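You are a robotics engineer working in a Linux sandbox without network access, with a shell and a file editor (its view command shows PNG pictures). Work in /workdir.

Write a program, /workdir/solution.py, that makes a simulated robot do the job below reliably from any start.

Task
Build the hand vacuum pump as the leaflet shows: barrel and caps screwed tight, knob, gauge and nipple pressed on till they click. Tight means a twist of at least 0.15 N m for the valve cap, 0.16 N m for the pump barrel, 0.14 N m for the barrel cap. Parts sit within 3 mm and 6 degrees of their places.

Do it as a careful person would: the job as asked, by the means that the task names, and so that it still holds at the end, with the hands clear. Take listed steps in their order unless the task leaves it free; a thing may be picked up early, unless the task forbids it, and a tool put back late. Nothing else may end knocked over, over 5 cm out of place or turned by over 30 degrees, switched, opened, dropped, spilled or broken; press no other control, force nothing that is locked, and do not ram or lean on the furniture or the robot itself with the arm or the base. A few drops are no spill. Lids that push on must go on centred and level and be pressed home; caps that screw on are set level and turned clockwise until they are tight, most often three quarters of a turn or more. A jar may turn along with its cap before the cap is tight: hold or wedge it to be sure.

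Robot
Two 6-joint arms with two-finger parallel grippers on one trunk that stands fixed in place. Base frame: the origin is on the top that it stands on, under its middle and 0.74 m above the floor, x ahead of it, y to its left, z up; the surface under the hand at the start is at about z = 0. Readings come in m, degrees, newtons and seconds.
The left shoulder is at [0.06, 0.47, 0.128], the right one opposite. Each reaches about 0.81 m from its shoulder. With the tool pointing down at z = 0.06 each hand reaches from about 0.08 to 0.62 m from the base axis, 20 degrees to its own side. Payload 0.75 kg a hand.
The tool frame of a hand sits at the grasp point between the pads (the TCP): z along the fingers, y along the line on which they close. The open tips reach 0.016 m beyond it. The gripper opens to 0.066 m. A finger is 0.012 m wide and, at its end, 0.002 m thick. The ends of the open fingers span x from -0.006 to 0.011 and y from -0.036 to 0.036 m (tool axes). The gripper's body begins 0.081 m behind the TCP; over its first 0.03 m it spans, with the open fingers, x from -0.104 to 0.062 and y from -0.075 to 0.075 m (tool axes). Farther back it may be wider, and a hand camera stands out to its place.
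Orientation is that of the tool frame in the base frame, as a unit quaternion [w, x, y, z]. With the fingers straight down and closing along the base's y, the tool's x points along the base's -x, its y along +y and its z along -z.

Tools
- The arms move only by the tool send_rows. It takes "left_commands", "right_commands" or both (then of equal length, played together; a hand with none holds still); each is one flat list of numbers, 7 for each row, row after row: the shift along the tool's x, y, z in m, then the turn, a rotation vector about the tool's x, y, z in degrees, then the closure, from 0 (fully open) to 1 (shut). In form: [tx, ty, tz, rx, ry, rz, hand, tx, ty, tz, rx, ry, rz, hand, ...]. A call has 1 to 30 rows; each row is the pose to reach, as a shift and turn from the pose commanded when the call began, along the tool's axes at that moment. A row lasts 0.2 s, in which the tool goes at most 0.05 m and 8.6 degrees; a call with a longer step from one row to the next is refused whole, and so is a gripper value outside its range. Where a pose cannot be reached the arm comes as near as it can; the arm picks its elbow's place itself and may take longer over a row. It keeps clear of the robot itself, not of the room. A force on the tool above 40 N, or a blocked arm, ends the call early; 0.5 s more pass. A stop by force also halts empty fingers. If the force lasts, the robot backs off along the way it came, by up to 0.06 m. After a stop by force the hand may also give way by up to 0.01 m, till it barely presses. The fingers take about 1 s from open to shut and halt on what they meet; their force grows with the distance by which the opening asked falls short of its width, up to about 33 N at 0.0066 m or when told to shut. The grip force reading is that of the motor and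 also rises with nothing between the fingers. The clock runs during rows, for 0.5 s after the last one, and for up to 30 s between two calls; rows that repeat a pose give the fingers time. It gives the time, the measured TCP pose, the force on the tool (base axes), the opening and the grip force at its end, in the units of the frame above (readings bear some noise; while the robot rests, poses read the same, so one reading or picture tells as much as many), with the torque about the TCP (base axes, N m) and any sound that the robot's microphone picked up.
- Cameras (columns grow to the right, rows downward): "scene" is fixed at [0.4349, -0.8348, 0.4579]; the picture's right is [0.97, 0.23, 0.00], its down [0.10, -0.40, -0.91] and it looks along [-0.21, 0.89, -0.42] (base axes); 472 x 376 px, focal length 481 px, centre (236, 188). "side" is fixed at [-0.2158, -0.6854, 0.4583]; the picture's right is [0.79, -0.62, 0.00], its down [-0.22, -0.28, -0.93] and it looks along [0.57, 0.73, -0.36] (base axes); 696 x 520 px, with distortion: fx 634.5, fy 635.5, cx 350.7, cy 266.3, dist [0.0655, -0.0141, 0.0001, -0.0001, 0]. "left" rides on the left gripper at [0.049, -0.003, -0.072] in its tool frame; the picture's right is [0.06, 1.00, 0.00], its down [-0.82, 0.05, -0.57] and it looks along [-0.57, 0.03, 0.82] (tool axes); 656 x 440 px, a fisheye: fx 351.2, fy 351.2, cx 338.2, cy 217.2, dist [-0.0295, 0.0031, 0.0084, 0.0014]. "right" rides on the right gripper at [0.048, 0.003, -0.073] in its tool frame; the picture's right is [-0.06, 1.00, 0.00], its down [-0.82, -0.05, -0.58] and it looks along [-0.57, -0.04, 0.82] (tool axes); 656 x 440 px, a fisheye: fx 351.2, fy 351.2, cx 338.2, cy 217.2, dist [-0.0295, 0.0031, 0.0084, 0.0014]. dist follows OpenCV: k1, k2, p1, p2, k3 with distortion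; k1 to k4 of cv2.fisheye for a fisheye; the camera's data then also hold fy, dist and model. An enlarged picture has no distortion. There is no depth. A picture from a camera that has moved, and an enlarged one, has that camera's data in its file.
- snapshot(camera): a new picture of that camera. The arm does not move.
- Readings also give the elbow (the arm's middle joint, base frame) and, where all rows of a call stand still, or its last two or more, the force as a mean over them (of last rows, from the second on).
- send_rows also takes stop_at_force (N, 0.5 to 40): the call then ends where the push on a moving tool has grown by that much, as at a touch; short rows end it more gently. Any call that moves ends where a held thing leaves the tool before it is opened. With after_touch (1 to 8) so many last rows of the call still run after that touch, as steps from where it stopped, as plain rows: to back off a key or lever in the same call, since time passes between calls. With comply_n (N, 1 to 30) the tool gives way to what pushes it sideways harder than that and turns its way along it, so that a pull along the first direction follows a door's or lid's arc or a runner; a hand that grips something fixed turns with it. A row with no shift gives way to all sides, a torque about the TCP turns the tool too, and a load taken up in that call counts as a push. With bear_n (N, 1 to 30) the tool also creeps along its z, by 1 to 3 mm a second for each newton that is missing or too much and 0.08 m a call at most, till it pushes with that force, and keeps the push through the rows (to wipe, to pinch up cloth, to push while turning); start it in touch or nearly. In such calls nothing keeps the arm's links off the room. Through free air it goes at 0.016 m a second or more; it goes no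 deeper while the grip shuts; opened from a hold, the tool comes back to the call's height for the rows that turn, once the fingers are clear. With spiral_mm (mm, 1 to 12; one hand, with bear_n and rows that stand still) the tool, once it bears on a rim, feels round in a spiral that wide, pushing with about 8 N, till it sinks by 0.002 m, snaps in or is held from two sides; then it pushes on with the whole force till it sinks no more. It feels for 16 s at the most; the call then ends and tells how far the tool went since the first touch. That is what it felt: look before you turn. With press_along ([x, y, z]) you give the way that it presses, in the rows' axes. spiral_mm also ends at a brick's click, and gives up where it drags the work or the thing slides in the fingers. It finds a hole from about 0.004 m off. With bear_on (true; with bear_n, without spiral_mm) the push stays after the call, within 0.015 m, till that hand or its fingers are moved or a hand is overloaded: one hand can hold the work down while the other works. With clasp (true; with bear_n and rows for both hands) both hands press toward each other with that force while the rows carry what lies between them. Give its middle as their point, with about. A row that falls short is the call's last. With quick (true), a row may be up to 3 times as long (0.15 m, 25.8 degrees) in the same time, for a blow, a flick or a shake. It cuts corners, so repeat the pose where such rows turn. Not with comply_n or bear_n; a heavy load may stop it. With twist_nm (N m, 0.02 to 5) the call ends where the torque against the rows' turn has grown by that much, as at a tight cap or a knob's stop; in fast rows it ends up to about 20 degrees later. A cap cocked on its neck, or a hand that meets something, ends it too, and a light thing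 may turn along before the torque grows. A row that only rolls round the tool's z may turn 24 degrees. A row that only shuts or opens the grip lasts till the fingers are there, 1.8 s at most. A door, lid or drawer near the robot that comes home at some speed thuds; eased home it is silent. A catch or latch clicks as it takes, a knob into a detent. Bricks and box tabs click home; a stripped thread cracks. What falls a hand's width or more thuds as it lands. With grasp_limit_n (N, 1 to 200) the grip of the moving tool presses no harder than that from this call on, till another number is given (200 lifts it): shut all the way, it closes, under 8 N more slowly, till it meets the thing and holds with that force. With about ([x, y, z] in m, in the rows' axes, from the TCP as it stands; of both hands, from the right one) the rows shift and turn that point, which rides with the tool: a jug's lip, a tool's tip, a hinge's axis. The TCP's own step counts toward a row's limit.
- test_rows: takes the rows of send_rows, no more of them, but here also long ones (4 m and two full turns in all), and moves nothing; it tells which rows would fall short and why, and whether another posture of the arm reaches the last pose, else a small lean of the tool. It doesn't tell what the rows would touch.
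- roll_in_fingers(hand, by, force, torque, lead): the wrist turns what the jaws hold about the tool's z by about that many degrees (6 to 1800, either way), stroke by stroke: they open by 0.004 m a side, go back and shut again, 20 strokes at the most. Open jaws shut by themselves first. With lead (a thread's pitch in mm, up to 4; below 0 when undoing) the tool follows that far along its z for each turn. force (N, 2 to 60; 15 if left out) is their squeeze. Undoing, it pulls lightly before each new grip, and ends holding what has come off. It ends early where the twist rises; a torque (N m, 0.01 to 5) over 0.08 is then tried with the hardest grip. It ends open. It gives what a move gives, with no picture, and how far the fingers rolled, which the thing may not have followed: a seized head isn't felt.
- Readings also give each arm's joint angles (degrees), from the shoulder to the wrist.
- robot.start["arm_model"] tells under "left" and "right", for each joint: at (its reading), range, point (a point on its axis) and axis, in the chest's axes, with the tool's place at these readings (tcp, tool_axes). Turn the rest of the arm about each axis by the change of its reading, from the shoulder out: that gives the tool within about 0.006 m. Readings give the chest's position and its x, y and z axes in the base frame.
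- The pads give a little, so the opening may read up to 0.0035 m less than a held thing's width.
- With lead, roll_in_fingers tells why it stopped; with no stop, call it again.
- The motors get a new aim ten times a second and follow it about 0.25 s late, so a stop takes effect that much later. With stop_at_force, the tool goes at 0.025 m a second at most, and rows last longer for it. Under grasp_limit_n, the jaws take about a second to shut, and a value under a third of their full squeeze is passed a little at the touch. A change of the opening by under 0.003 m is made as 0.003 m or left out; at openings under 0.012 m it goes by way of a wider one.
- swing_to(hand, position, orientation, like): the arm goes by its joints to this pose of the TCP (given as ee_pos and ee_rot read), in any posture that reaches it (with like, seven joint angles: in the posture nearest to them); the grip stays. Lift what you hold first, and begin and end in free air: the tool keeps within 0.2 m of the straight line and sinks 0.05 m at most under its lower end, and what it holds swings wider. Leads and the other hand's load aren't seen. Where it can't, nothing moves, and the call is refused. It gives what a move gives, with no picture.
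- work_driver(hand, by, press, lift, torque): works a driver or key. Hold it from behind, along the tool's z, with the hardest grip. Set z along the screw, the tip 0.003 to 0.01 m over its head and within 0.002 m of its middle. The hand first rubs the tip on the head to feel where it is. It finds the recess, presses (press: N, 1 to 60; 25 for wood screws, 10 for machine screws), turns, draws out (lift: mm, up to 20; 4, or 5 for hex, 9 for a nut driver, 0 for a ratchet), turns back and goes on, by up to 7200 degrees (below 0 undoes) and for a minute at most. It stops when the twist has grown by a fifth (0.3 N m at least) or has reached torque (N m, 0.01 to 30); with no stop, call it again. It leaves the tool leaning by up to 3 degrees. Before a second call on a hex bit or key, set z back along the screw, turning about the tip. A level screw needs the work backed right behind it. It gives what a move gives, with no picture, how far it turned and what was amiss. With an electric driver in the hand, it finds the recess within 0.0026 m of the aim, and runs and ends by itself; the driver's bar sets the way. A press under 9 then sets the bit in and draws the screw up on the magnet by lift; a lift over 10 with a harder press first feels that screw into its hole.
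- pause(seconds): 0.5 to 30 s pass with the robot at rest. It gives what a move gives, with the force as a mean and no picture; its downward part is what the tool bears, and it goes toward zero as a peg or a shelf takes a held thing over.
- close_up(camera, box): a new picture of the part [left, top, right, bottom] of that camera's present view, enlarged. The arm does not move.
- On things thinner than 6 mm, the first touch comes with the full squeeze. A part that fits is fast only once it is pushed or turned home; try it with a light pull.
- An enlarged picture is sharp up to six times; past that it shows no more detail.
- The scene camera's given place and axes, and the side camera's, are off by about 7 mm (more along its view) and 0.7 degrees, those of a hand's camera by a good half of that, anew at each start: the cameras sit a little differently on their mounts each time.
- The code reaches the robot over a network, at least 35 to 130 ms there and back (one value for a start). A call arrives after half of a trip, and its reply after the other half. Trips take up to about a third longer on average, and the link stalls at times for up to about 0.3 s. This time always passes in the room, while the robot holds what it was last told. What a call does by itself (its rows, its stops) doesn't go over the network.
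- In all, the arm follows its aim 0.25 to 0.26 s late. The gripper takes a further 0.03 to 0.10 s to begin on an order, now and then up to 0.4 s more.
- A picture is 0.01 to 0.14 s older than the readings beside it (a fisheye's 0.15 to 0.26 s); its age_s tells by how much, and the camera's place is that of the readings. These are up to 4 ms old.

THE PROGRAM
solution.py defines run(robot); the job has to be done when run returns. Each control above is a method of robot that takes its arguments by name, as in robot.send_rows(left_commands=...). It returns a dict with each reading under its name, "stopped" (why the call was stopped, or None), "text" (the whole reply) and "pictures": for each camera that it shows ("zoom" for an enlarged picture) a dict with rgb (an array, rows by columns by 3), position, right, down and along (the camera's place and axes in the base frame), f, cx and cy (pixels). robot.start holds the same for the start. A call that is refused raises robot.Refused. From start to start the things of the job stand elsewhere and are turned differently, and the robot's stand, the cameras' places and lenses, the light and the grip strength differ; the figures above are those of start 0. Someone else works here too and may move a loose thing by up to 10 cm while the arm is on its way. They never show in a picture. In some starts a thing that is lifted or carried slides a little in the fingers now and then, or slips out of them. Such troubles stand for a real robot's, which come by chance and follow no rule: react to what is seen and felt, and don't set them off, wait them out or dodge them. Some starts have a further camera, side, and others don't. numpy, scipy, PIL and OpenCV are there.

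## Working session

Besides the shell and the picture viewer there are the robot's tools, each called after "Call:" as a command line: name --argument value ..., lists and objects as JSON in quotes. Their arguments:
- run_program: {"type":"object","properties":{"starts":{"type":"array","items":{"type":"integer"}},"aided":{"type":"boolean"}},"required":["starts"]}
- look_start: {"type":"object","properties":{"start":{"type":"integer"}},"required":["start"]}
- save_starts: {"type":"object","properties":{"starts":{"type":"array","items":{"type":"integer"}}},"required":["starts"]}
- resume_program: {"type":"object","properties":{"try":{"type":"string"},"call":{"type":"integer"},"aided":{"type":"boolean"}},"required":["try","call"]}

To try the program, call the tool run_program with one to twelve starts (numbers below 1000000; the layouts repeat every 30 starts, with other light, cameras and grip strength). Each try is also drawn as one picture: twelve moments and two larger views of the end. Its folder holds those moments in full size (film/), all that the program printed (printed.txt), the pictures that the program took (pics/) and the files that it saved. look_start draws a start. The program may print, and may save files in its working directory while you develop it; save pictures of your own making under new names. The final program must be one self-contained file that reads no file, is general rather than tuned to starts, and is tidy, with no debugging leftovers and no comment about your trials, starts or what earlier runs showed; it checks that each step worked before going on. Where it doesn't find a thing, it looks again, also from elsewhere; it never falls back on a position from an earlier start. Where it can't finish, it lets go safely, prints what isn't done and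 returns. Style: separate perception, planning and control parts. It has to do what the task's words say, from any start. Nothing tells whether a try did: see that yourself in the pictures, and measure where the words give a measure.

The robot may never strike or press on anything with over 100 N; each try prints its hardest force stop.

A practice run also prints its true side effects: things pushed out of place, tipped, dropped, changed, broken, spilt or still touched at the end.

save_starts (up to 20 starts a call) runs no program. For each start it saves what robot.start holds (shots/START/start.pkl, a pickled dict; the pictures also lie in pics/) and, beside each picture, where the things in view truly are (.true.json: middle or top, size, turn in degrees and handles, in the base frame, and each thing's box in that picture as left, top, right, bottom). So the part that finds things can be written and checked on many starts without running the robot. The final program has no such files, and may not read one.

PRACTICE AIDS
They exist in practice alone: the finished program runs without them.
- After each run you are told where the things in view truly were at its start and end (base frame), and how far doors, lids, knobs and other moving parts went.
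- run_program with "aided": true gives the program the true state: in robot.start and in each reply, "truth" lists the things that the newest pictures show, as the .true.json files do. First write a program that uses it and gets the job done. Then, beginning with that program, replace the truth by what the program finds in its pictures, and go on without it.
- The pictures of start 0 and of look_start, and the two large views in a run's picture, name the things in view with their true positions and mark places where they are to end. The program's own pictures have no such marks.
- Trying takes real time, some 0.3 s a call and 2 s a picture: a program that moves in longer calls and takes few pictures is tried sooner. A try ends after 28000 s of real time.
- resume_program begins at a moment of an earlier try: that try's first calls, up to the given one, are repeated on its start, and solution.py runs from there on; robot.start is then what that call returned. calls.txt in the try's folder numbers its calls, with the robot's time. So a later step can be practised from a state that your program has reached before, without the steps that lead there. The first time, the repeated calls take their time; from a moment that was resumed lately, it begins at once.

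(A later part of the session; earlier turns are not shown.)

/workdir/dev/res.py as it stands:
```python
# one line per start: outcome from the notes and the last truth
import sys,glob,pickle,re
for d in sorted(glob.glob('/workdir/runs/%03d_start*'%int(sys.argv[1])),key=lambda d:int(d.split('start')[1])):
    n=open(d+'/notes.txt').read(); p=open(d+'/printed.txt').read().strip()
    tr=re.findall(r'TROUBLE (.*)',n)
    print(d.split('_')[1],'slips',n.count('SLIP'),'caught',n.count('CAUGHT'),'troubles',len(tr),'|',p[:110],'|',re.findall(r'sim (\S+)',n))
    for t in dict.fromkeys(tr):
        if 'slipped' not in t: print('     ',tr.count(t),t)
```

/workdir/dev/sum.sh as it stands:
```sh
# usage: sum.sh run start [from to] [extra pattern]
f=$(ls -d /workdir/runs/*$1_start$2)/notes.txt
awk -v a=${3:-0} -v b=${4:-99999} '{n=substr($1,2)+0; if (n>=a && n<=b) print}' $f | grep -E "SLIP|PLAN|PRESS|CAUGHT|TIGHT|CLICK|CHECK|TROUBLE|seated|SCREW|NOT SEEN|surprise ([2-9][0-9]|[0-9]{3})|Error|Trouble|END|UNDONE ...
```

Call:
run_program --starts '[165,170,171,172,173,174,175,176]' --aided true

```text
start 165: the program ran to its end; ended at 1820 s after 1141 calls; force stops 3, the hardest at 45 N; side effects: none; picture: runs/040_start165/film.png
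truly, at the start (base frame, m): pump foot middle [0.38, -0.082, 0.018], turned -156.0 degrees; air filter middle [0.27, 0.142, 0.017], turned -90.0 degrees; inlet valve middle [0.358, 0.142, 0.017], turned -90.0 degrees; outlet valve middle [0.446, 0.142, 0.017], turned -90.0 degrees; piston spring middle [0.263, -0.29, 0.025], turned -89.0 degrees; piston middle [0.439, -0.287, 0.041], turned -89.0 degrees; valve cap middle [0.154, 0.21, 0.015], turned -113.0 degrees; valve cap middle [0.358, 0.238, 0.019], turned -90.0 degrees; pump barrel middle [0.44, -0.383, 0.049], turned -89.0 degrees; barrel cap middle [0.352, -0.384, 0.014], turned -89.0 degrees; pump knob middle [0.351, -0.288, 0.021], turned -89.0 degrees; vacuum gauge middle [0.264, -0.386, 0.019], turned -89.0 degrees; hose nipple middle [0.446, 0.238, 0.021], turned -90.0 degrees; pump valve tray middle [0.37, 0.19, 0.006], turned -90.0 degrees; pump barrel tray middle [0.363, -0.336, 0.006], turned -89.0 degrees; hand pump leaflet middle [0.627, 0.21, 0.133], turned -90.0 degrees
truly, at the end (base frame, m): pump foot middle [0.38, -0.082, 0.018], turned -157.0 degrees; air filter middle [0.388, -0.099, 0.031], turned -103.0 degrees; inlet valve middle [0.451, -0.076, 0.031], turned -64.0 degrees; outlet valve middle [0.326, -0.13, 0.031], turned 82.0 degrees; piston spring middle [0.387, -0.099, 0.055], turned -104.0 degrees; piston middle [0.388, -0.099, 0.113], turned -40.0 degrees; valve cap middle [0.327, -0.13, 0.034], turned -46.0 degrees; valve cap middle [0.452, -0.076, 0.034], turned 160.0 degrees; pump barrel middle [0.388, -0.099, 0.063], turned 20.0 degrees; barrel cap middle [0.388, -0.099, 0.106], turned -43.0 degrees; pump knob middle [0.388, -0.099, 0.153], turned -53.0 degrees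; vacuum gauge middle [0.329, -0.064, 0.039], turned 37.0 degrees; hose nipple middle [0.4, -0.033, 0.042], turned -83.0 degrees; pump barrel tray middle [0.364, -0.336, 0.006], turned -89.0 degrees; dishcloth middle [0.322, -0.671, 0.018], its own corners [[0.313, -0.583, 0.003], [0.255, -0.706, 0.001], [0.365, -0.766, 0.001], [0.408, -0.557, 0.001]], 29% lying open; pump valve tray middle [0.371, 0.189, 0.006], turned -90.0 degrees

start 170: the program ran to its end; ended at 296 s after 182 calls; force stops 0; side effects: none; picture: runs/040_start170/film.png
truly, at the start (base frame, m): pump foot middle [0.291, -0.002, 0.018], turned 153.0 degrees; air filter middle [0.22, 0.192, 0.017], turned -90.0 degrees; inlet valve middle [0.308, 0.192, 0.017], turned -90.0 degrees; outlet valve middle [0.396, 0.192, 0.017], turned -90.0 degrees; piston spring middle [0.22, -0.232, 0.025], turned -90.0 degrees; piston middle [0.396, -0.232, 0.041], turned -90.0 degrees; valve cap middle [0.12, 0.252, 0.015], turned -125.0 degrees; valve cap middle [0.308, 0.288, 0.019], turned -90.0 degrees; pump barrel middle [0.396, -0.328, 0.049], turned -90.0 degrees; barrel cap middle [0.308, -0.328, 0.014], turned -90.0 degrees; pump knob middle [0.308, -0.232, 0.021], turned -90.0 degrees; vacuum gauge middle [0.22, -0.328, 0.019], turned -90.0 degrees; hose nipple middle [0.396, 0.288, 0.021], turned -90.0 degrees; pump valve tray middle [0.32, 0.24, 0.006], turned -90.0 degrees; hand pump leaflet middle [0.582, 0.27, 0.133], turned -90.0 degrees; pump barrel tray middle [0.32, -0.28, 0.006], turned -90.0 degrees
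truly, at the end (base frame, m): pump foot middle [0.291, -0.002, 0.018], turned 153.0 degrees; air filter middle [0.22, 0.192, 0.017], turned -90.0 degrees; inlet valve middle [0.287, 0.007, 0.026], turned 103.0 degrees; outlet valve middle [0.396, 0.192, 0.017], turned -90.0 degrees; piston spring middle [0.22, -0.232, 0.025], turned -90.0 degrees; piston middle [0.396, -0.232, 0.041], turned -90.0 degrees; valve cap middle [0.12, 0.252, 0.015], turned -125.0 degrees; valve cap middle [0.308, 0.288, 0.019], turned -90.0 degrees; pump barrel middle [0.396, -0.328, 0.049], turned -90.0 degrees; barrel cap middle [0.308, -0.328, 0.014], turned -90.0 degrees; pump knob middle [0.308, -0.232, 0.021], turned -90.0 degrees; vacuum gauge middle [0.22, -0.328, 0.019], turned -90.0 degrees; hose nipple middle [0.396, 0.288, 0.021], turned -90.0 degrees; dishcloth middle [0.272, -0.621, 0.018], its own corners [[0.263, -0.533, 0.003], [0.205, -0.656, 0.001], [0.315, -0.716, 0.001], [0.358, -0.507, 0.001]], 29% lying open; pump barrel tray middle [0.32, -0.28, 0.006], turned -90.0 degrees; pump valve tray middle [0.32, 0.24, 0.006], turned -90.0 degrees
Stopped, since no arm can stand the inlet valve up.  Not done: inlet valve, outlet valve, valve cap, valve cap, air filter, piston spring, pump barrel, piston, barrel cap, pump knob, hose nipple, vacuum gauge.

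start 171: the program ran to its end; ended at 1351 s after 943 calls; force stops 0; side effects: none; picture: runs/040_start171/film.png
truly, at the start (base frame, m): pump foot middle [0.335, -0.101, 0.018], turned 2.0 degrees; air filter middle [0.268, 0.088, 0.017], turned -90.0 degrees; inlet valve middle [0.356, 0.088, 0.017], turned -90.0 degrees; outlet valve middle [0.444, 0.088, 0.017], turned -90.0 degrees; piston spring middle [0.27, -0.332, 0.025], turned -90.0 degrees; piston middle [0.446, -0.332, 0.041], turned -90.0 degrees; valve cap middle [0.268, 0.184, 0.019], turned -90.0 degrees; valve cap middle [0.356, 0.184, 0.019], turned -90.0 degrees; pump barrel middle [0.446, -0.428, 0.049], turned -90.0 degrees; barrel cap middle [0.358, -0.428, 0.014], turned -90.0 degrees; pump knob middle [0.358, -0.332, 0.021], turned -90.0 degrees; vacuum gauge middle [0.27, -0.428, 0.019], turned -90.0 degrees; hose nipple middle [0.444, 0.184, 0.021], turned -90.0 degrees; pump valve tray middle [0.368, 0.136, 0.006], turned -90.0 degrees; pump barrel tray middle [0.37, -0.38, 0.006], turned -90.0 degrees; hand pump leaflet middle [0.627, 0.16, 0.133], turned -90.0 degrees
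truly, at the end (base frame, m): pump foot middle [0.335, -0.102, 0.018], turned 2.0 degrees; air filter middle [0.335, -0.083, 0.031], turned -82.0 degrees; inlet valve middle [0.267, -0.081, 0.031], turned -125.0 degrees; outlet valve middle [0.403, -0.076, 0.031], turned -114.0 degrees; piston spring middle [0.334, -0.083, 0.055], turned -120.0 degrees; piston middle [0.334, -0.083, 0.113], turned 54.0 degrees; valve cap middle [0.402, -0.076, 0.034], turned -88.0 degrees; valve cap middle [0.266, -0.081, 0.034], turned 160.0 degrees; pump barrel middle [0.334, -0.083, 0.063], turned -72.0 degrees; barrel cap middle [0.334, -0.083, 0.106], turned -110.0 degrees; pump knob middle [0.334, -0.083, 0.153], turned -111.0 degrees; vacuum gauge middle [0.376, -0.137, 0.039], turned -166.0 degrees; hose nipple middle [0.298, -0.14, 0.042], turned -53.0 degrees; pump barrel tray middle [0.37, -0.38, 0.006], turned -90.0 degrees; dishcloth middle [0.323, -0.72, 0.018], its own corners [[0.313, -0.633, 0.003], [0.255, -0.756, 0.001], [0.365, -0.816, 0.001], [0.408, -0.606, 0.001]], 29% lying open; pump valve tray middle [0.368, 0.136, 0.006], turned -90.0 degrees

start 172: the program ran to its end; ended at 3499 s after 2079 calls; force stops 0; side effects: none; picture: runs/040_start172/film.png
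truly, at the start (base frame, m): pump foot middle [0.404, -0.12, 0.018], turned -108.0 degrees; air filter middle [0.27, 0.092, 0.017], turned -90.0 degrees; inlet valve middle [0.358, 0.092, 0.017], turned -90.0 degrees; outlet valve middle [0.446, 0.092, 0.017], turned -90.0 degrees; piston spring middle [0.27, -0.332, 0.025], turned -90.0 degrees; piston middle [0.446, -0.332, 0.041], turned -90.0 degrees; valve cap middle [0.275, 0.216, 0.019], turned 100.0 degrees; valve cap middle [0.358, 0.188, 0.019], turned -90.0 degrees; pump barrel middle [0.446, -0.428, 0.049], turned -90.0 degrees; barrel cap middle [0.358, -0.428, 0.014], turned -90.0 degrees; pump knob middle [0.358, -0.332, 0.021], turned -90.0 degrees; vacuum gauge middle [0.27, -0.428, 0.019], turned -90.0 degrees; hose nipple middle [0.446, 0.188, 0.021], turned -90.0 degrees; pump valve tray middle [0.37, 0.14, 0.006], turned -90.0 degrees; hand pump leaflet middle [0.627, 0.16, 0.133], turned -90.0 degrees; pump barrel tray middle [0.37, -0.38, 0.006], turned -90.0 degrees
truly, at the end (base frame, m): pump foot middle [0.404, -0.121, 0.018], turned -108.0 degrees; air filter middle [0.422, -0.126, 0.031], turned -36.0 degrees; inlet valve middle [0.447, -0.063, 0.031], turned 70.0 degrees; outlet valve middle [0.406, -0.193, 0.031], turned 13.0 degrees; piston spring middle [0.422, -0.126, 0.055], turned 50.0 degrees; piston middle [0.422, -0.126, 0.113], turned -67.0 degrees; valve cap middle [0.405, -0.192, 0.034], turned 88.0 degrees; valve cap middle [0.446, -0.063, 0.034], turned -90.0 degrees; pump barrel middle [0.422, -0.126, 0.063], turned -72.0 degrees; barrel cap middle [0.358, -0.428, 0.014], turned -90.0 degrees; pump knob middle [0.358, -0.332, 0.021], turned -90.0 degrees; vacuum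 gauge middle [0.27, -0.428, 0.019], turned -90.0 degrees; hose nipple middle [0.474, 0.205, 0.015], turned -24.0 degrees; pump barrel tray middle [0.37, -0.38, 0.006], turned -90.0 degrees; dishcloth middle [0.322, -0.721, 0.018], its own corners [[0.313, -0.633, 0.003], [0.255, -0.756, 0.001], [0.365, -0.816, 0.001], [0.408, -0.607, 0.001]], 29% lying open; pump valve tray middle [0.372, 0.135, 0.006], turned -90.0 degrees
Stopped, since the piston wasn't where it had been.  Not done: piston, barrel cap, pump knob, hose nipple, vacuum gauge.

start 173: the program ran to its end; ended at 1622 s after 1098 calls; force stops 0; side effects: none; picture: runs/040_start173/film.png
truly, at the start (base frame, m): pump foot middle [0.311, -0.022, 0.018], turned -32.0 degrees; air filter middle [0.214, 0.187, 0.017], turned -86.0 degrees; inlet valve middle [0.302, 0.193, 0.017], turned -86.0 degrees; outlet valve middle [0.39, 0.199, 0.017], turned -86.0 degrees; piston spring middle [0.22, -0.232, 0.025], turned -90.0 degrees; piston middle [0.396, -0.232, 0.041], turned -90.0 degrees; valve cap middle [0.193, 0.233, 0.019], turned 110.0 degrees; valve cap middle [0.295, 0.289, 0.019], turned -86.0 degrees; pump barrel middle [0.396, -0.328, 0.049], turned -90.0 degrees; barrel cap middle [0.308, -0.328, 0.014], turned -90.0 degrees; pump knob middle [0.308, -0.232, 0.021], turned -90.0 degrees; vacuum gauge middle [0.22, -0.328, 0.019], turned -90.0 degrees; hose nipple middle [0.383, 0.295, 0.021], turned -86.0 degrees; pump valve tray middle [0.311, 0.242, 0.006], turned -86.0 degrees; hand pump leaflet middle [0.577, 0.26, 0.133], turned -90.0 degrees; pump barrel tray middle [0.32, -0.28, 0.006], turned -90.0 degrees
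truly, at the end (base frame, m): pump foot middle [0.31, -0.022, 0.018], turned -32.0 degrees; air filter middle [0.321, -0.006, 0.031], turned 172.0 degrees; inlet valve middle [0.264, 0.034, 0.031], turned -144.0 degrees; outlet valve middle [0.38, -0.038, 0.031], turned -174.0 degrees; piston spring middle [0.321, -0.007, 0.055], turned -106.0 degrees; piston middle [0.32, -0.005, 0.113], turned -69.0 degrees; valve cap middle [0.265, 0.034, 0.034], turned 96.0 degrees; valve cap middle [0.38, -0.038, 0.034], turned -154.0 degrees; pump barrel middle [0.32, -0.005, 0.063], turned -89.0 degrees; barrel cap middle [0.32, -0.005, 0.106], turned 47.0 degrees; pump knob middle [0.32, -0.005, 0.153], turned -74.0 degrees; vacuum gauge middle [0.325, -0.074, 0.039], turned 166.0 degrees; hose nipple middle [0.259, -0.033, 0.042], turned -166.0 degrees; dishcloth middle [0.273, -0.62, 0.018], its own corners [[0.263, -0.533, 0.003], [0.205, -0.656, 0.001], [0.315, -0.716, 0.001], [0.358, -0.506, 0.001]], 29% lying open; pump barrel tray middle [0.32, -0.28, 0.006], turned -90.0 degrees; pump valve tray middle [0.311, 0.242, 0.006], turned -86.0 degrees

start 174: the program ran to its end; ended at 1854 s after 1281 calls; force stops 0; side effects: none; picture: runs/040_start174/film.png
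truly, at the start (base frame, m): pump foot middle [0.401, -0.051, 0.018], turned -88.0 degrees; air filter middle [0.22, 0.192, 0.017], turned -90.0 degrees; inlet valve middle [0.308, 0.192, 0.017], turned -90.0 degrees; outlet valve middle [0.396, 0.192, 0.017], turned -90.0 degrees; piston spring middle [0.212, -0.239, 0.025], turned -89.0 degrees; piston middle [0.388, -0.237, 0.041], turned -89.0 degrees; valve cap middle [0.225, 0.243, 0.019], turned 60.0 degrees; valve cap middle [0.308, 0.288, 0.019], turned -90.0 degrees; pump barrel middle [0.389, -0.333, 0.049], turned -89.0 degrees; barrel cap middle [0.301, -0.334, 0.014], turned -89.0 degrees; pump knob middle [0.3, -0.238, 0.021], turned -89.0 degrees; vacuum gauge middle [0.213, -0.335, 0.019], turned -89.0 degrees; hose nipple middle [0.396, 0.288, 0.021], turned -90.0 degrees; pump valve tray middle [0.32, 0.24, 0.006], turned -90.0 degrees; hand pump leaflet middle [0.577, 0.26, 0.133], turned -90.0 degrees; pump barrel tray middle [0.312, -0.286, 0.006], turned -89.0 degrees
truly, at the end (base frame, m): pump foot middle [0.401, -0.051, 0.018], turned -88.0 degrees; air filter middle [0.42, -0.051, 0.031], turned -71.0 degrees; inlet valve middle [0.422, 0.018, 0.031], turned 76.0 degrees; outlet valve middle [0.426, -0.119, 0.031], turned -68.0 degrees; piston spring middle [0.419, -0.05, 0.055], turned -96.0 degrees; piston middle [0.42, -0.05, 0.113], turned -76.0 degrees; valve cap middle [0.421, 0.018, 0.034], turned 30.0 degrees; valve cap middle [0.426, -0.118, 0.034], turned -90.0 degrees; pump barrel middle [0.42, -0.05, 0.063], turned 167.0 degrees; barrel cap middle [0.42, -0.05, 0.106], turned -57.0 degrees; pump knob middle [0.42, -0.05, 0.153], turned -75.0 degrees; vacuum gauge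 middle [0.365, -0.092, 0.039], turned 70.0 degrees; hose nipple middle [0.363, -0.014, 0.042], turned -180.0 degrees; dishcloth middle [0.272, -0.621, 0.018], its own corners [[0.263, -0.533, 0.003], [0.205, -0.656, 0.001], [0.315, -0.716, 0.001], [0.358, -0.507, 0.001]], 29% lying open; pump barrel tray middle [0.312, -0.286, 0.006], turned -89.0 degrees; pump valve tray middle [0.32, 0.24, 0.006], turned -90.0 degrees

start 175: the program ran to its end; ended at 1491 s after 997 calls; force stops 0; side effects: none; picture: runs/040_start175/film.png
truly, at the start (base frame, m): pump foot middle [0.35, 0.011, 0.018], turned 36.0 degrees; air filter middle [0.254, 0.208, 0.017], turned -90.0 degrees; inlet valve middle [0.342, 0.207, 0.017], turned -90.0 degrees; outlet valve middle [0.43, 0.207, 0.017], turned -90.0 degrees; piston spring middle [0.27, -0.182, 0.025], turned -90.0 degrees; piston middle [0.446, -0.182, 0.041], turned -90.0 degrees; valve cap middle [0.251, 0.34, 0.019], turned -106.0 degrees; valve cap middle [0.343, 0.303, 0.019], turned -90.0 degrees; pump barrel middle [0.446, -0.278, 0.049], turned -90.0 degrees; barrel cap middle [0.358, -0.278, 0.014], turned -90.0 degrees; pump knob middle [0.358, -0.182, 0.021], turned -90.0 degrees; vacuum gauge middle [0.27, -0.278, 0.019], turned -90.0 degrees; hose nipple middle [0.431, 0.303, 0.021], turned -90.0 degrees; pump barrel tray middle [0.37, -0.23, 0.006], turned -90.0 degrees; pump valve tray middle [0.354, 0.255, 0.006], turned -90.0 degrees; hand pump leaflet middle [0.625, 0.331, 0.133], turned -88.0 degrees
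truly, at the end (base frame, m): pump foot middle [0.35, 0.011, 0.018], turned 36.0 degrees; air filter middle [0.339, 0.027, 0.031], turned -84.0 degrees; inlet valve middle [0.282, -0.011, 0.031], turned -104.0 degrees; outlet valve middle [0.392, 0.07, 0.031], turned 164.0 degrees; piston spring middle [0.339, 0.026, 0.055], turned -42.0 degrees; piston middle [0.339, 0.027, 0.113], turned -75.0 degrees; valve cap middle [0.392, 0.07, 0.034], turned 167.0 degrees; valve cap middle [0.282, -0.01, 0.034], turned -142.0 degrees; pump barrel middle [0.339, 0.027, 0.063], turned -104.0 degrees; barrel cap middle [0.339, 0.027, 0.106], turned -67.0 degrees; pump knob middle [0.339, 0.027, 0.153], turned -73.0 degrees; vacuum gauge middle [0.404, 0.005, 0.039], turned 31.0 degrees; hose nipple middle [0.341, -0.041, 0.042], turned 129.0 degrees; dishcloth middle [0.323, -0.57, 0.018], its own corners [[0.313, -0.483, 0.003], [0.255, -0.606, 0.001], [0.365, -0.666, 0.001], [0.408, -0.456, 0.001]], 29% lying open; pump valve tray middle [0.354, 0.255, 0.006], turned -90.0 degrees; pump barrel tray middle [0.37, -0.23, 0.006], turned -90.0 degrees

start 176: the program ran to its end; ended at 2014 s after 1277 calls; force stops 0; side effects: none; picture: runs/040_start176/film.png
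truly, at the start (base frame, m): pump foot middle [0.376, -0.064, 0.018], turned -104.0 degrees; air filter middle [0.22, 0.142, 0.017], turned -90.0 degrees; inlet valve middle [0.308, 0.142, 0.017], turned -90.0 degrees; outlet valve middle [0.396, 0.142, 0.017], turned -90.0 degrees; piston spring middle [0.22, -0.282, 0.025], turned -90.0 degrees; piston middle [0.396, -0.282, 0.041], turned -90.0 degrees; valve cap middle [0.123, 0.195, 0.015], turned 169.0 degrees; valve cap middle [0.308, 0.238, 0.019], turned -90.0 degrees; pump barrel middle [0.396, -0.378, 0.049], turned -90.0 degrees; barrel cap middle [0.308, -0.378, 0.014], turned -90.0 degrees; pump knob middle [0.308, -0.282, 0.021], turned -90.0 degrees; vacuum gauge middle [0.22, -0.378, 0.019], turned -90.0 degrees; hose nipple middle [0.396, 0.238, 0.021], turned -90.0 degrees; pump valve tray middle [0.32, 0.19, 0.006], turned -90.0 degrees; hand pump leaflet middle [0.577, 0.21, 0.133], turned -90.0 degrees; pump barrel tray middle [0.32, -0.33, 0.006], turned -90.0 degrees
truly, at the end (base frame, m): pump foot middle [0.375, -0.064, 0.018], turned -104.0 degrees; air filter middle [0.394, -0.069, 0.031], turned -55.0 degrees; inlet valve middle [0.414, -0.005, 0.031], turned -141.0 degrees; outlet valve middle [0.381, -0.136, 0.031], turned -68.0 degrees; piston spring middle [0.394, -0.07, 0.055], turned -165.0 degrees; piston middle [0.393, -0.069, 0.113], turned 35.0 degrees; valve cap middle [0.38, -0.136, 0.034], turned 10.0 degrees; valve cap middle [0.414, -0.004, 0.034], turned -118.0 degrees; pump barrel middle [0.393, -0.069, 0.063], turned -28.0 degrees; barrel cap middle [0.393, -0.069, 0.106], turned -96.0 degrees; pump knob middle [0.393, -0.069, 0.153], turned 38.0 degrees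; vacuum gauge middle [0.329, -0.094, 0.039], turned 63.0 degrees; hose nipple middle [0.348, -0.018, 0.042], turned 0.0 degrees; pump barrel tray middle [0.319, -0.328, 0.006], turned -91.0 degrees; dishcloth middle [0.272, -0.671, 0.018], its own corners [[0.263, -0.583, 0.003], [0.205, -0.706, 0.001], [0.315, -0.766, 0.001], [0.358, -0.557, 0.001]], 29% lying open; pump valve tray middle [0.322, 0.188, 0.006], turned -90.0 degrees
```

```bash
cd /workdir; python3 dev/res.py 40 | cut -c1-200; echo == 170; W=200 sh dev/sum.sh 40 170 100 160 'TROUBLE|PLAN|SLIP|gripped|stray|illusion|CHECK' | head -24; echo == 172;  W=200 sh dev/sum.sh 40 172 0 9999 'TROUBLE|PLAN|SLIP|CHECK|CAUGHT|seated' | sed -n 1,90p
```

```text
start165 slips 3 caught 0 troubles 9 |  | ['1819.8']
      4 the fingers met something
      2 the barrel cap wasn't where it had been
start170 slips 1 caught 0 troubles 12 | Stopped, since no arm can stand the inlet valve up.  Not done: inlet valve, outlet valve, valve cap, valve cap | ['296.1']
      11 no arm can stand the inlet valve up
start171 slips 3 caught 0 troubles 4 |  | ['1350.8']
start172 slips 4 caught 19 troubles 27 | Stopped, since the piston wasn't where it had been.  Not done: piston, barrel cap, pump knob, hose nipple, vac | ['3499.1']
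      4 no arm can stand the inlet valve up
      1 the piston spring slid too far in the fingers
      1 the piston spring wasn't where it had been
      3 the pump barrel wasn't where it had been
      1 the pump barrel didn't go into its place
      1 the pump's foot was out of sight
      1 no arm can stand the piston up
      3 the piston wasn't where it had been
      7 the piston wasn't found
      1 the piston wasn't gripped
start173 slips 5 caught 0 troubles 6 |  | ['1622.1']
      1 the outlet valve wasn't where it had been
start174 slips 8 caught 0 troubles 9 |  | ['1854.1']
      1 the inlet valve wasn't gripped
start175 slips 5 caught 0 troubles 5 |  | ['1490.8']
start176 slips 6 caught 0 troubles 7 |  | ['2013.5']
      1 the hose nipple wasn't where it had been
== 170
[104] PLAN inlet valve left cost 0.6 pitch -15 take -49 give 168
[118] gripped inlet valve 13.4
[121] SLIP inlet valve 19 [0.3236, -0.014, 0.0974]
[121] TROUBLE the inlet valve slipped out of the fingers
[128] stray inlet valve match 0.84 113 [282.69 9.93 24.36] [-0.97 -0.23 0.00] TRUE inlet valve [-4.00 3.00 -2.00] z 17 tilt 90
[129] TROUBLE no arm can stand the inlet valve up
[135] stray inlet valve match 0.87 113 [284.28 6.87 25.09] [-0.97 -0.23 0.00] TRUE inlet valve [-3.00 -0.00 -1.00] z 17 tilt 90
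[136] stray inlet valve match 0.62 93 [289.08 12.86 29.95] [-0.35 0.61 0.71] TRUE inlet valve [2.00 6.00 4.00] z 17 tilt 90
[136] TROUBLE no arm can stand the inlet valve up
[140] stray inlet valve match 0.86 111 [284.25 6.85 25.07] [-0.97 -0.23 -0.00] TRUE inlet valve [-3.00 -0.00 -1.00] z 17 tilt 90
[141] TROUBLE no arm can stand the inlet valve up
[145] stray inlet valve match 0.87 112 [284.16 6.99 25.13] [-0.97 -0.23 0.00] TRUE inlet valve [-3.00 -0.00 -1.00] z 17 tilt 90
[146] TROUBLE no arm can stand the inlet valve up
[150] stray inlet valve match 0.87 112 [284.05 6.93 25.02] [-0.97 -0.23 -0.00] TRUE inlet valve [-3.00 -0.00 -1.00] z 17 tilt 90
[151] stray inlet valve match 0.51 89 [290.15 9.90 26.28] [-0.36 0.61 0.71] TRUE inlet valve [3.00 3.00 0.00] z 17 tilt 90
[151] TROUBLE no arm can stand the inlet valve up
[155] stray inlet valve match 0.87 112 [284.01 6.89 25.01] [-0.97 -0.23 0.00] TRUE inlet valve [-3.00 -0.00 -1.00] z 17 tilt 90
[156] stray inlet valve match 0.79 95 [277.90 7.67 27.29] [-0.31 0.61 0.73] TRUE inlet valve [-9.00 1.00 1.00] z 17 tilt 90
[156] TROUBLE no arm can stand the inlet valve up
[160] stray inlet valve match 0.86 112 [284.35 7.18 25.13] [-0.97 -0.23 -0.00] TRUE inlet valve [-3.00 0.00 -1.00] z 17 tilt 90
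== 172
[93] PLAN inlet valve right cost 0.9 pitch 22 take 62 give -3
[110] SLIP inlet valve 5 [0.3941, 0.017, 0.0882]
[110] TROUBLE the inlet valve slipped out of the fingers
[120] TROUBLE no arm can stand the inlet valve up
[128] TROUBLE no arm can stand the inlet valve up
[136] TROUBLE no arm can stand the inlet valve up
[144] TROUBLE no arm can stand the inlet valve up
[152] PLAN inlet valve left cost 5.8 pitch 15 take 107 ENDS release [353.39 80.43 11.53] tilt 90
[183] PLAN inlet valve left cost 1.6 pitch -36 take 72 release [355.66 90.47 5.39] tilt 13
[216] PLAN inlet valve left cost 1.2 pitch 30 take -82 give -54
[243] seated inlet valve 17.6 rest 18.0 attempt 0
[249] CHECK inlet valve match 0.92 [0.57 -0.47 -0.36] tilt 0.0 TRUE inlet valve [0.00 1.00 -0.00] z 18 tilt 0
[249] PLAN outlet valve right cost 1.4 pitch 30 take 56 give 89
[266] SLIP outlet valve 5 [0.4262, -0.0339, 0.1015]
[266] TROUBLE the outlet valve slipped out of the fingers
[274] PLAN outlet valve left cost 3.3 pitch 15 take -24 release [353.39 80.43 11.52] tilt 90
[305] PLAN outlet valve left cost 1.2 pitch -36 take 73 release [355.65 90.46 5.40] tilt 13
[338] PLAN outlet valve right cost 0.6 pitch 22 take 62 give 79
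[366] seated outlet valve 18.2 rest 18.0 attempt 0
[372] CHECK outlet valve match 0.96 [0.63 -0.04 -0.18] tilt 0.0 TRUE outlet valve [0.00 -0.00 -0.00] z 18 tilt 0
[372] PLAN valve cap left cost 1.1 pitch 30 take -83 give -54
[403] seated valve cap 24.5 rest 24.0 attempt 0
[409] CHECK valve cap match 0.89 [0.59 -0.41 -0.03] tilt 0.1 TRUE valve cap [1.00 -1.00 -0.00] z 24 tilt 0
[409] SCREW right cost 0.8 [0.00 196.51 -103.49 46.51]
[444] TIGHT valve cap turned 1100 twist 0.45 running 0.15
[448] CHECK valve cap match 0.89 [0.53 0.49 -1.19] tilt 0.1 TRUE valve cap [1.00 0.00 -0.00] z 20 tilt 0
[448] PLAN valve cap left cost 2.1 pitch 0 take -50 release [357.45 92.94 4.00] tilt 0
[475] PLAN valve cap right cost 0.6 pitch 22 take 62 give 79
[505] seated valve cap 24.5 rest 24.0 attempt 0
[511] CHECK valve cap match 0.94 [0.05 0.87 -0.09] tilt 0.0 TRUE valve cap [1.00 1.00 -0.00] z 24 tilt 0
[511] SCREW right cost 0.6 [0.00 188.78 -111.22 38.78]
[543] TIGHT valve cap turned 1099 twist 0.44 running 0.13
[547] CHECK valve cap match 0.91 [0.51 0.45 -0.89] tilt 0.1 TRUE valve cap [1.00 1.00 -0.00] z 20 tilt 0
[547] PLAN air filter right cost 0.5 pitch 15 take 70 give 124
[574] seated air filter 25.1 rest 24.5 attempt 0
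[580] CHECK air filter match 0.98 [-0.20 0.03 1.93] tilt 0.0 TRUE air filter [0.00 0.00 1.00] z 26 tilt 0
[580] PRESS air filter right 0.0 33.50979781996828
[603] CHECK air filter match 0.99 [0.57 0.47 0.12] tilt 0.0 TRUE air filter [-1.00 1.00 0.00] z 18 tilt 0
[603] PLAN piston spring right cost 0.2 pitch 0 take 34 give 34
[620] SLIP piston spring 7 [0.3607, -0.2058, 0.1229]
[620] TROUBLE the piston spring slipped out of the fingers
[670] PLAN piston spring left cost 1.2 pitch 32 take 0 release [352.66 92.94 7.20] tilt 14
[707] PLAN piston spring left cost 0.0 pitch 15 take -60 release [357.44 92.91 4.02] tilt 0
[734] PLAN piston spring right cost 0.7 pitch 22 take 62 give 124
[767] TROUBLE the piston spring slid too far in the fingers
[780] PLAN piston spring right cost 0.4 pitch 8 take 70 give 14
[785] TROUBLE the piston spring wasn't where it had been
[798] PLAN piston spring left cost 0.4 pitch 40 take -155 release [355.53 92.94 5.29] tilt 5
[827] PLAN piston spring right cost 0.7 pitch 22 take 62 give 124
[857] seated piston spring 32.9 rest 34.0 attempt 0
[863] CHECK piston spring match 0.94 [0.87 -0.80 1.15] tilt 0.2 TRUE piston spring [1.00 -0.00 1.00] z 34 tilt 180
[863] PLAN pump barrel right cost 0.1 pitch 0 take 6 give 14
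[881] SLIP pump barrel 8 [0.4368, -0.2755, 0.2091]
[881] TROUBLE the pump barrel slipped out of the fingers
[886] CHECK piston spring match 0.88 [0.39 -1.05 2.41] tilt 0.1 TRUE piston spring [-0.00 -0.00 2.00] z 34 tilt 180
[905] PLAN pump barrel right cost 1.7 pitch 32 take -112 release [350.80 90.78 7.63] tilt 9
[965] PLAN pump barrel right cost 0.7 pitch 22 take 62 give 74
[971] TROUBLE the pump barrel wasn't where it had been
[973] FOOT NOT SEEN
[973] CHECK piston spring match 0.00 [0.00 0.00 0.00] tilt 0.0 TRUE piston spring [-1.00 1.00 -0.00] z 34 tilt 180
[978] CHECK piston spring match 1.00 [-0.10 0.29 0.04] tilt 0.7 TRUE piston spring [-1.00 1.00 -0.00] z 34 tilt 180
[1035] PLAN pump barrel right cost 0.9 pitch 22 take 62 give 74
[1040] TROUBLE the pump barrel wasn't where it had been
[1042] FOOT NOT SEEN
[1042] CHECK piston spring match 0.00 [0.00 0.00 0.00] tilt 0.0 TRUE piston spring [-1.00 1.00 -0.00] z 34 tilt 180
[1047] CHECK piston spring match 1.00 [0.10 0.45 -0.47] tilt 0.6 TRUE piston spring [-1.00 1.00 -1.00] z 34 tilt 180
[1057] PLAN pump barrel right cost 0.8 pitch 22 take 62 give 74
[1063] TROUBLE the pump barrel wasn't where it had been
[1065] FOOT NOT SEEN
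[1065] CHECK piston spring match 0.00 [0.00 0.00 0.00] tilt 0.0 TRUE piston spring [-1.00 1.00 -0.00] z 34 tilt 180
[1070] CHECK piston spring match 0.99 [0.21 0.53 -0.66] tilt 0.6 TRUE piston spring [-1.00 1.00 -1.00] z 34 tilt 180
[1102] PLAN pump barrel right cost 1.1 pitch -25 take -88 give -36
[1132] CAUGHT pump barrel 84.2 rim 33.6 attempt 0
[1139] CAUGHT pump barrel 83.4 rim 33.6 attempt 1
[1147] CAUGHT pump barrel 83.4 rim 33.6 attempt 2
[1155] CAUGHT pump barrel 83.2 rim 33.6 attempt 3
[1163] CAUGHT pump barrel 82.8 rim 33.6 attempt 4
[1171] CAUGHT pump barrel 82.6 rim 33.6 attempt 5
[1179] CAUGHT pump barrel 82.7 rim 33.6 attempt 6
[1187] CAUGHT pump barrel 82.7 rim 33.6 attempt 7
[1195] CAUGHT pump barrel 82.6 rim 33.6 attempt 8
[1205] CAUGHT pump barrel 78.5 rim 33.6 attempt 9
[1206] TROUBLE the pump barrel didn't go into its place
[1221] FOOT NOT SEEN
[1221] CHECK piston spring match 0.00 [0.00 0.00 0.00] tilt 0.0 TRUE piston spring [-1.00 -1.00 -0.00] z 34 tilt 180
[1226] CHECK piston spring match 0.99 [0.00 0.66 -1.25] tilt 0.5 TRUE piston spring [-2.00 -0.00 -2.00] z 34 tilt 180
[1226] PLAN pump barrel right cost 1.2 pitch 30 take 62 give 113
[1245] FOOT NOT SEEN
[1248] TROUBLE the pump's foot was out of sight
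[1262] CHECK piston spring match 0.00 [0.00 0.00 0.00] tilt 0.0 TRUE piston spring [-0.00 0.00 -0.00] z 34 tilt 180
```

```bash
cd /workdir; W=210 sh dev/sum.sh 40 172 905 1135 'TROUBLE|PLAN|SLIP|CAUGHT|seated|confirm|stray pump barrel|in hand|gripped|lowered|>>' | sed -n 1,60p; echo ...; W=210 sh dev/sum.sh 40 172 1262 1750 'TROUBLE|PLAN|SLIP|CAUGHT|seated|confirm|CHECK p[iu]|stray piston|in hand|gripped|>>' | sed -n 1,70p
```

```text
[905] PLAN pump barrel right cost 1.7 pitch 32 take -112 release [350.80 90.78 7.63] tilt 9
[910] confirm pump barrel match 0.90 [-3.80 -4.19 -0.36] [429.36 -331.65 23.63] tilt 84.1 TRUE pump barrel [-2.00 -1.00 -2.00] z -2 tilt 85
[914] confirm pump barrel match 0.88 [0.16 -0.21 0.43] [429.51 -331.86 24.06] tilt 84.2 TRUE pump barrel [-2.00 -1.00 -1.00] z -2 tilt 85
[920] gripped pump barrel 40.3
[926] in hand pump barrel match 0.80 [1.12 0.17 -0.15] [-0.11 -0.57]
[959] stray pump barrel match 0.62 418 [483.50 202.54 38.38] [-0.01 1.00 -0.04] TRUE hose nipple [9.00 -2.00 23.00] z 4 tilt 90
[961] stray pump barrel match 0.87 419 [357.60 90.53 56.24] [0.14 0.11 0.98] TRUE pump barrel [-2.00 -1.00 -3.00] z 10 tilt 9
[965] PLAN pump barrel right cost 0.7 pitch 22 take 62 give 74
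[971] confirm pump barrel match 0.40 [6.90 11.77 -3.33] [364.51 102.30 7.76] tilt 0.8 TRUE pump barrel [5.00 10.00 -6.00] z 10 tilt 9
[971] TROUBLE the pump barrel wasn't where it had been
[973] FOOT NOT SEEN
[973] CHECK piston spring match 0.00 [0.00 0.00 0.00] tilt 0.0 TRUE piston spring [-1.00 1.00 -0.00] z 34 tilt 180
[978] CHECK piston spring match 1.00 [-0.10 0.29 0.04] tilt 0.7 TRUE piston spring [-1.00 1.00 -0.00] z 34 tilt 180
[1006] stray pump barrel match 0.60 418 [486.27 201.98 35.18] [0.02 1.00 -0.04] TRUE hose nipple [12.00 -3.00 20.00] z 4 tilt 90
[1024] stray pump barrel match 0.56 420 [539.42 -5.94 26.82] [0.02 -1.00 -0.04] TRUE inlet valve [92.00 57.00 -4.00] z 18 tilt 0
[1031] stray pump barrel match 0.80 421 [360.94 96.12 55.83] [0.12 0.02 0.99] TRUE pump barrel [1.00 4.00 -3.00] z 10 tilt 9
[1035] PLAN pump barrel right cost 0.9 pitch 22 take 62 give 74
[1040] confirm pump barrel match 0.35 [2.92 5.17 -2.43] [363.86 101.28 8.25] tilt 0.4 TRUE pump barrel [4.00 9.00 -6.00] z 10 tilt 9
[1040] TROUBLE the pump barrel wasn't where it had been
[1042] FOOT NOT SEEN
[1042] CHECK piston spring match 0.00 [0.00 0.00 0.00] tilt 0.0 TRUE piston spring [-1.00 1.00 -0.00] z 34 tilt 180
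[1047] CHECK piston spring match 1.00 [0.10 0.45 -0.47] tilt 0.6 TRUE piston spring [-1.00 1.00 -1.00] z 34 tilt 180
[1057] stray pump barrel match 0.76 421 [359.61 91.70 57.68] [0.12 0.08 0.99] TRUE pump barrel [-0.00 -0.00 -1.00] z 10 tilt 9
[1057] PLAN pump barrel right cost 0.8 pitch 22 take 62 give 74
[1063] confirm pump barrel match 0.38 [4.93 10.18 -4.80] [364.54 101.89 7.74] tilt 0.5 TRUE pump barrel [5.00 10.00 -6.00] z 10 tilt 9
[1063] TROUBLE the pump barrel wasn't where it had been
[1065] FOOT NOT SEEN
[1065] CHECK piston spring match 0.00 [0.00 0.00 0.00] tilt 0.0 TRUE piston spring [-1.00 1.00 -0.00] z 34 tilt 180
[1070] CHECK piston spring match 0.99 [0.21 0.53 -0.66] tilt 0.6 TRUE piston spring [-1.00 1.00 -1.00] z 34 tilt 180
[1096] stray pump barrel match 0.60 417 [488.68 201.61 28.91] [-0.01 1.00 -0.04] TRUE hose nipple [15.00 -3.00 14.00] z 4 tilt 90
[1102] stray pump barrel match 0.69 419 [356.87 89.08 53.93] [0.14 0.11 0.98] TRUE pump barrel [-3.00 -3.00 -5.00] z 10 tilt 9
[1102] PLAN pump barrel right cost 1.1 pitch -25 take -88 give -36
[1108] confirm pump barrel match 0.89 [6.27 17.05 2.45] [363.14 106.13 11.23] tilt 7.6 TRUE pump barrel [5.00 8.00 -3.00] z 10 tilt 9
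[1112] confirm pump barrel match 0.88 [2.14 -4.48 0.70] [367.15 95.95 11.54] tilt 0.1 TRUE pump barrel [7.00 4.00 -2.00] z 10 tilt 9
[1120] gripped pump barrel 41.4
[1125] in hand pump barrel match 0.91 [2.05 3.19 0.99] [-0.27 -0.19]
[1129] in hand pump barrel match 0.92 [0.33 -0.18 0.11] [-0.11 -0.22]
[1131] lowered pump barrel 84.4 rest 24.0
[1132] CAUGHT pump barrel 84.2 rim 33.6 attempt 0
...
[1262] CHECK piston spring match 0.00 [0.00 0.00 0.00] tilt 0.0 TRUE piston spring [-0.00 0.00 -0.00] z 34 tilt 180
[1267] CHECK piston spring match 1.00 [-0.69 -0.62 0.93] tilt 0.3 TRUE piston spring [-1.00 -0.00 0.00] z 34 tilt 180
[1267] PLAN pump barrel right cost 1.6 pitch -35 take -78 give 134
[1272] confirm pump barrel match 0.85 [-4.22 -0.23 1.86] [353.90 93.59 7.20] tilt 6.5 TRUE pump barrel [2.00 1.00 -2.00] z 5 tilt 7
[1276] confirm pump barrel match 0.87 [-5.01 -0.90 0.32] [353.87 93.75 7.24] tilt 6.5 TRUE pump barrel [2.00 1.00 -2.00] z 5 tilt 7
[1282] gripped pump barrel 41.0
[1288] in hand pump barrel match 0.93 [-0.40 0.69 -0.32] [-0.17 0.07]
[1292] in hand pump barrel match 0.95 [0.43 -0.18 0.24] [-0.16 0.06]
[1298] CAUGHT pump barrel 72.9 rim 33.6 attempt 0
[1302] in hand pump barrel match 0.91 [-1.05 -0.53 0.33] [-0.05 -0.02]
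[1308] CAUGHT pump barrel 66.2 rim 33.6 attempt 1
[1312] in hand pump barrel match 0.92 [-0.21 -0.26 -0.09] [-0.03 -0.03]
[1324] CAUGHT pump barrel 32.5 rim 33.6 attempt 2
[1328] in hand pump barrel match 0.94 [-0.02 -0.25 0.27] [-0.04 0.00]
[1333] CAUGHT pump barrel 32.9 rim 33.6 attempt 3
[1337] in hand pump barrel match 0.95 [0.34 -0.21 -0.02] [-0.05 0.02]
[1343] CAUGHT pump barrel 32.7 rim 33.6 attempt 4
[1347] in hand pump barrel match 0.95 [-0.20 0.08 0.17] [-0.07 0.02]
[1352] CAUGHT pump barrel 32.6 rim 33.6 attempt 5
[1356] in hand pump barrel match 0.96 [0.37 -0.25 -0.09] [-0.06 0.04]
[1361] CAUGHT pump barrel 32.5 rim 33.6 attempt 6
[1365] in hand pump barrel match 0.95 [-0.16 -0.17 0.26] [-0.06 0.03]
[1371] CAUGHT pump barrel 31.4 rim 33.6 attempt 7
[1375] in hand pump barrel match 0.96 [0.20 -0.04 0.17] [-0.08 0.04]
[1380] CAUGHT pump barrel 32.5 rim 33.6 attempt 8
[1384] in hand pump barrel match 0.96 [0.20 -0.07 -0.27] [-0.05 0.05]
[1390] seated pump barrel 24.2 rest 24.0 attempt 9
[1396] CHECK pump barrel match 0.79 [0.06 -0.37 0.34] tilt 1.8 TRUE pump barrel [-0.00 -0.00 -2.00] z 24 tilt 3
[1396] SCREW right cost 0.6 [0.00 193.55 -106.45 43.55]
[1423] send_rows >> stopped in row 30 (right hand): the torque grew by the amount asked; the commanded pose is now the measured one
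[1427] TIGHT pump barrel turned 1146 twist 0.52 running 0.21
[1431] CHECK pump barrel match 0.85 [0.63 0.90 -1.03] tilt 0.4 TRUE pump barrel [-0.00 0.00 -1.00] z 18 tilt 0
[1431] TROUBLE no arm can stand the piston up
[1442] stray piston match 0.85 226 [354.38 -433.16 37.39] [-0.23 -0.29 0.93] TRUE barrel cap [-4.00 -5.00 23.00] z 4 tilt 0
[1442] PLAN piston right cost 0.0 pitch -11 take 52 release [357.35 92.91 4.05] tilt 0
[1447] confirm piston match 0.40 [3.07 8.61 -3.30] [365.23 -414.71 2.64] tilt 21.5 TRUE barrel cap [-1.00 3.00 23.00] z 4 tilt 0
[1447] TROUBLE the piston wasn't where it had been
[1458] stray piston match 0.87 227 [355.47 -433.12 35.84] [-0.16 -0.35 0.92] TRUE barrel cap [-3.00 -5.00 22.00] z 4 tilt 0
[1458] stray piston match 0.59 155 [359.55 -442.25 48.03] [0.23 0.26 -0.94] TRUE barrel cap [2.00 -14.00 34.00] z 4 tilt 0
[1460] stray piston match 0.92 151 [349.96 -458.22 90.86] [0.22 0.26 -0.94] TRUE barrel cap [-8.00 -30.00 77.00] z 4 tilt 0
[1461] PLAN piston right cost 0.0 pitch -2 take -114 release [268.93 91.43 4.01] tilt 0
[1467] confirm piston match 0.22 [-10.53 3.75 0.14] [350.16 -418.15 6.31] tilt 22.5 TRUE barrel cap [-14.00 -3.00 26.00] z 4 tilt 0
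[1467] TROUBLE the piston wasn't where it had been
[1475] stray piston match 0.65 194 [306.85 -432.44 51.25] [0.34 0.00 -0.94] TRUE vacuum gauge [37.00 -4.00 32.00] z 4 tilt 0
[1483] stray piston match 0.91 143 [349.39 -457.83 90.88] [0.22 0.26 -0.94] TRUE barrel cap [-9.00 -30.00 77.00] z 4 tilt 0
[1530] stray piston match 0.58 167 [339.50 -441.66 84.38] [0.28 0.45 -0.85] TRUE barrel cap [-19.00 -14.00 70.00] z 4 tilt 0
[1554] TROUBLE the piston wasn't found
[1617] TROUBLE the piston wasn't found
[1623] stray piston match 0.53 159 [362.55 -438.53 14.95] [0.67 -0.10 -0.73] TRUE barrel cap [5.00 -11.00 1.00] z 4 tilt 0
[1630] stray piston match 0.91 151 [349.69 -457.74 90.48] [0.23 0.25 -0.94] TRUE barrel cap [-8.00 -30.00 76.00] z 4 tilt 0
[1676] stray piston match 0.82 163 [339.94 -447.65 93.62] [0.40 0.34 -0.85] TRUE barrel cap [-18.00 -20.00 80.00] z 4 tilt 0
[1699] TROUBLE the piston wasn't found
[1712] stray piston match 0.91 147 [349.42 -457.97 90.24] [0.22 0.26 -0.94] TRUE barrel cap [-9.00 -30.00 76.00] z 4 tilt 0
[1748] stray piston match 0.96 145 [339.33 -419.90 89.56] [0.34 0.02 -0.94] TRUE barrel cap [-19.00 8.00 76.00] z 4 tilt 0
```

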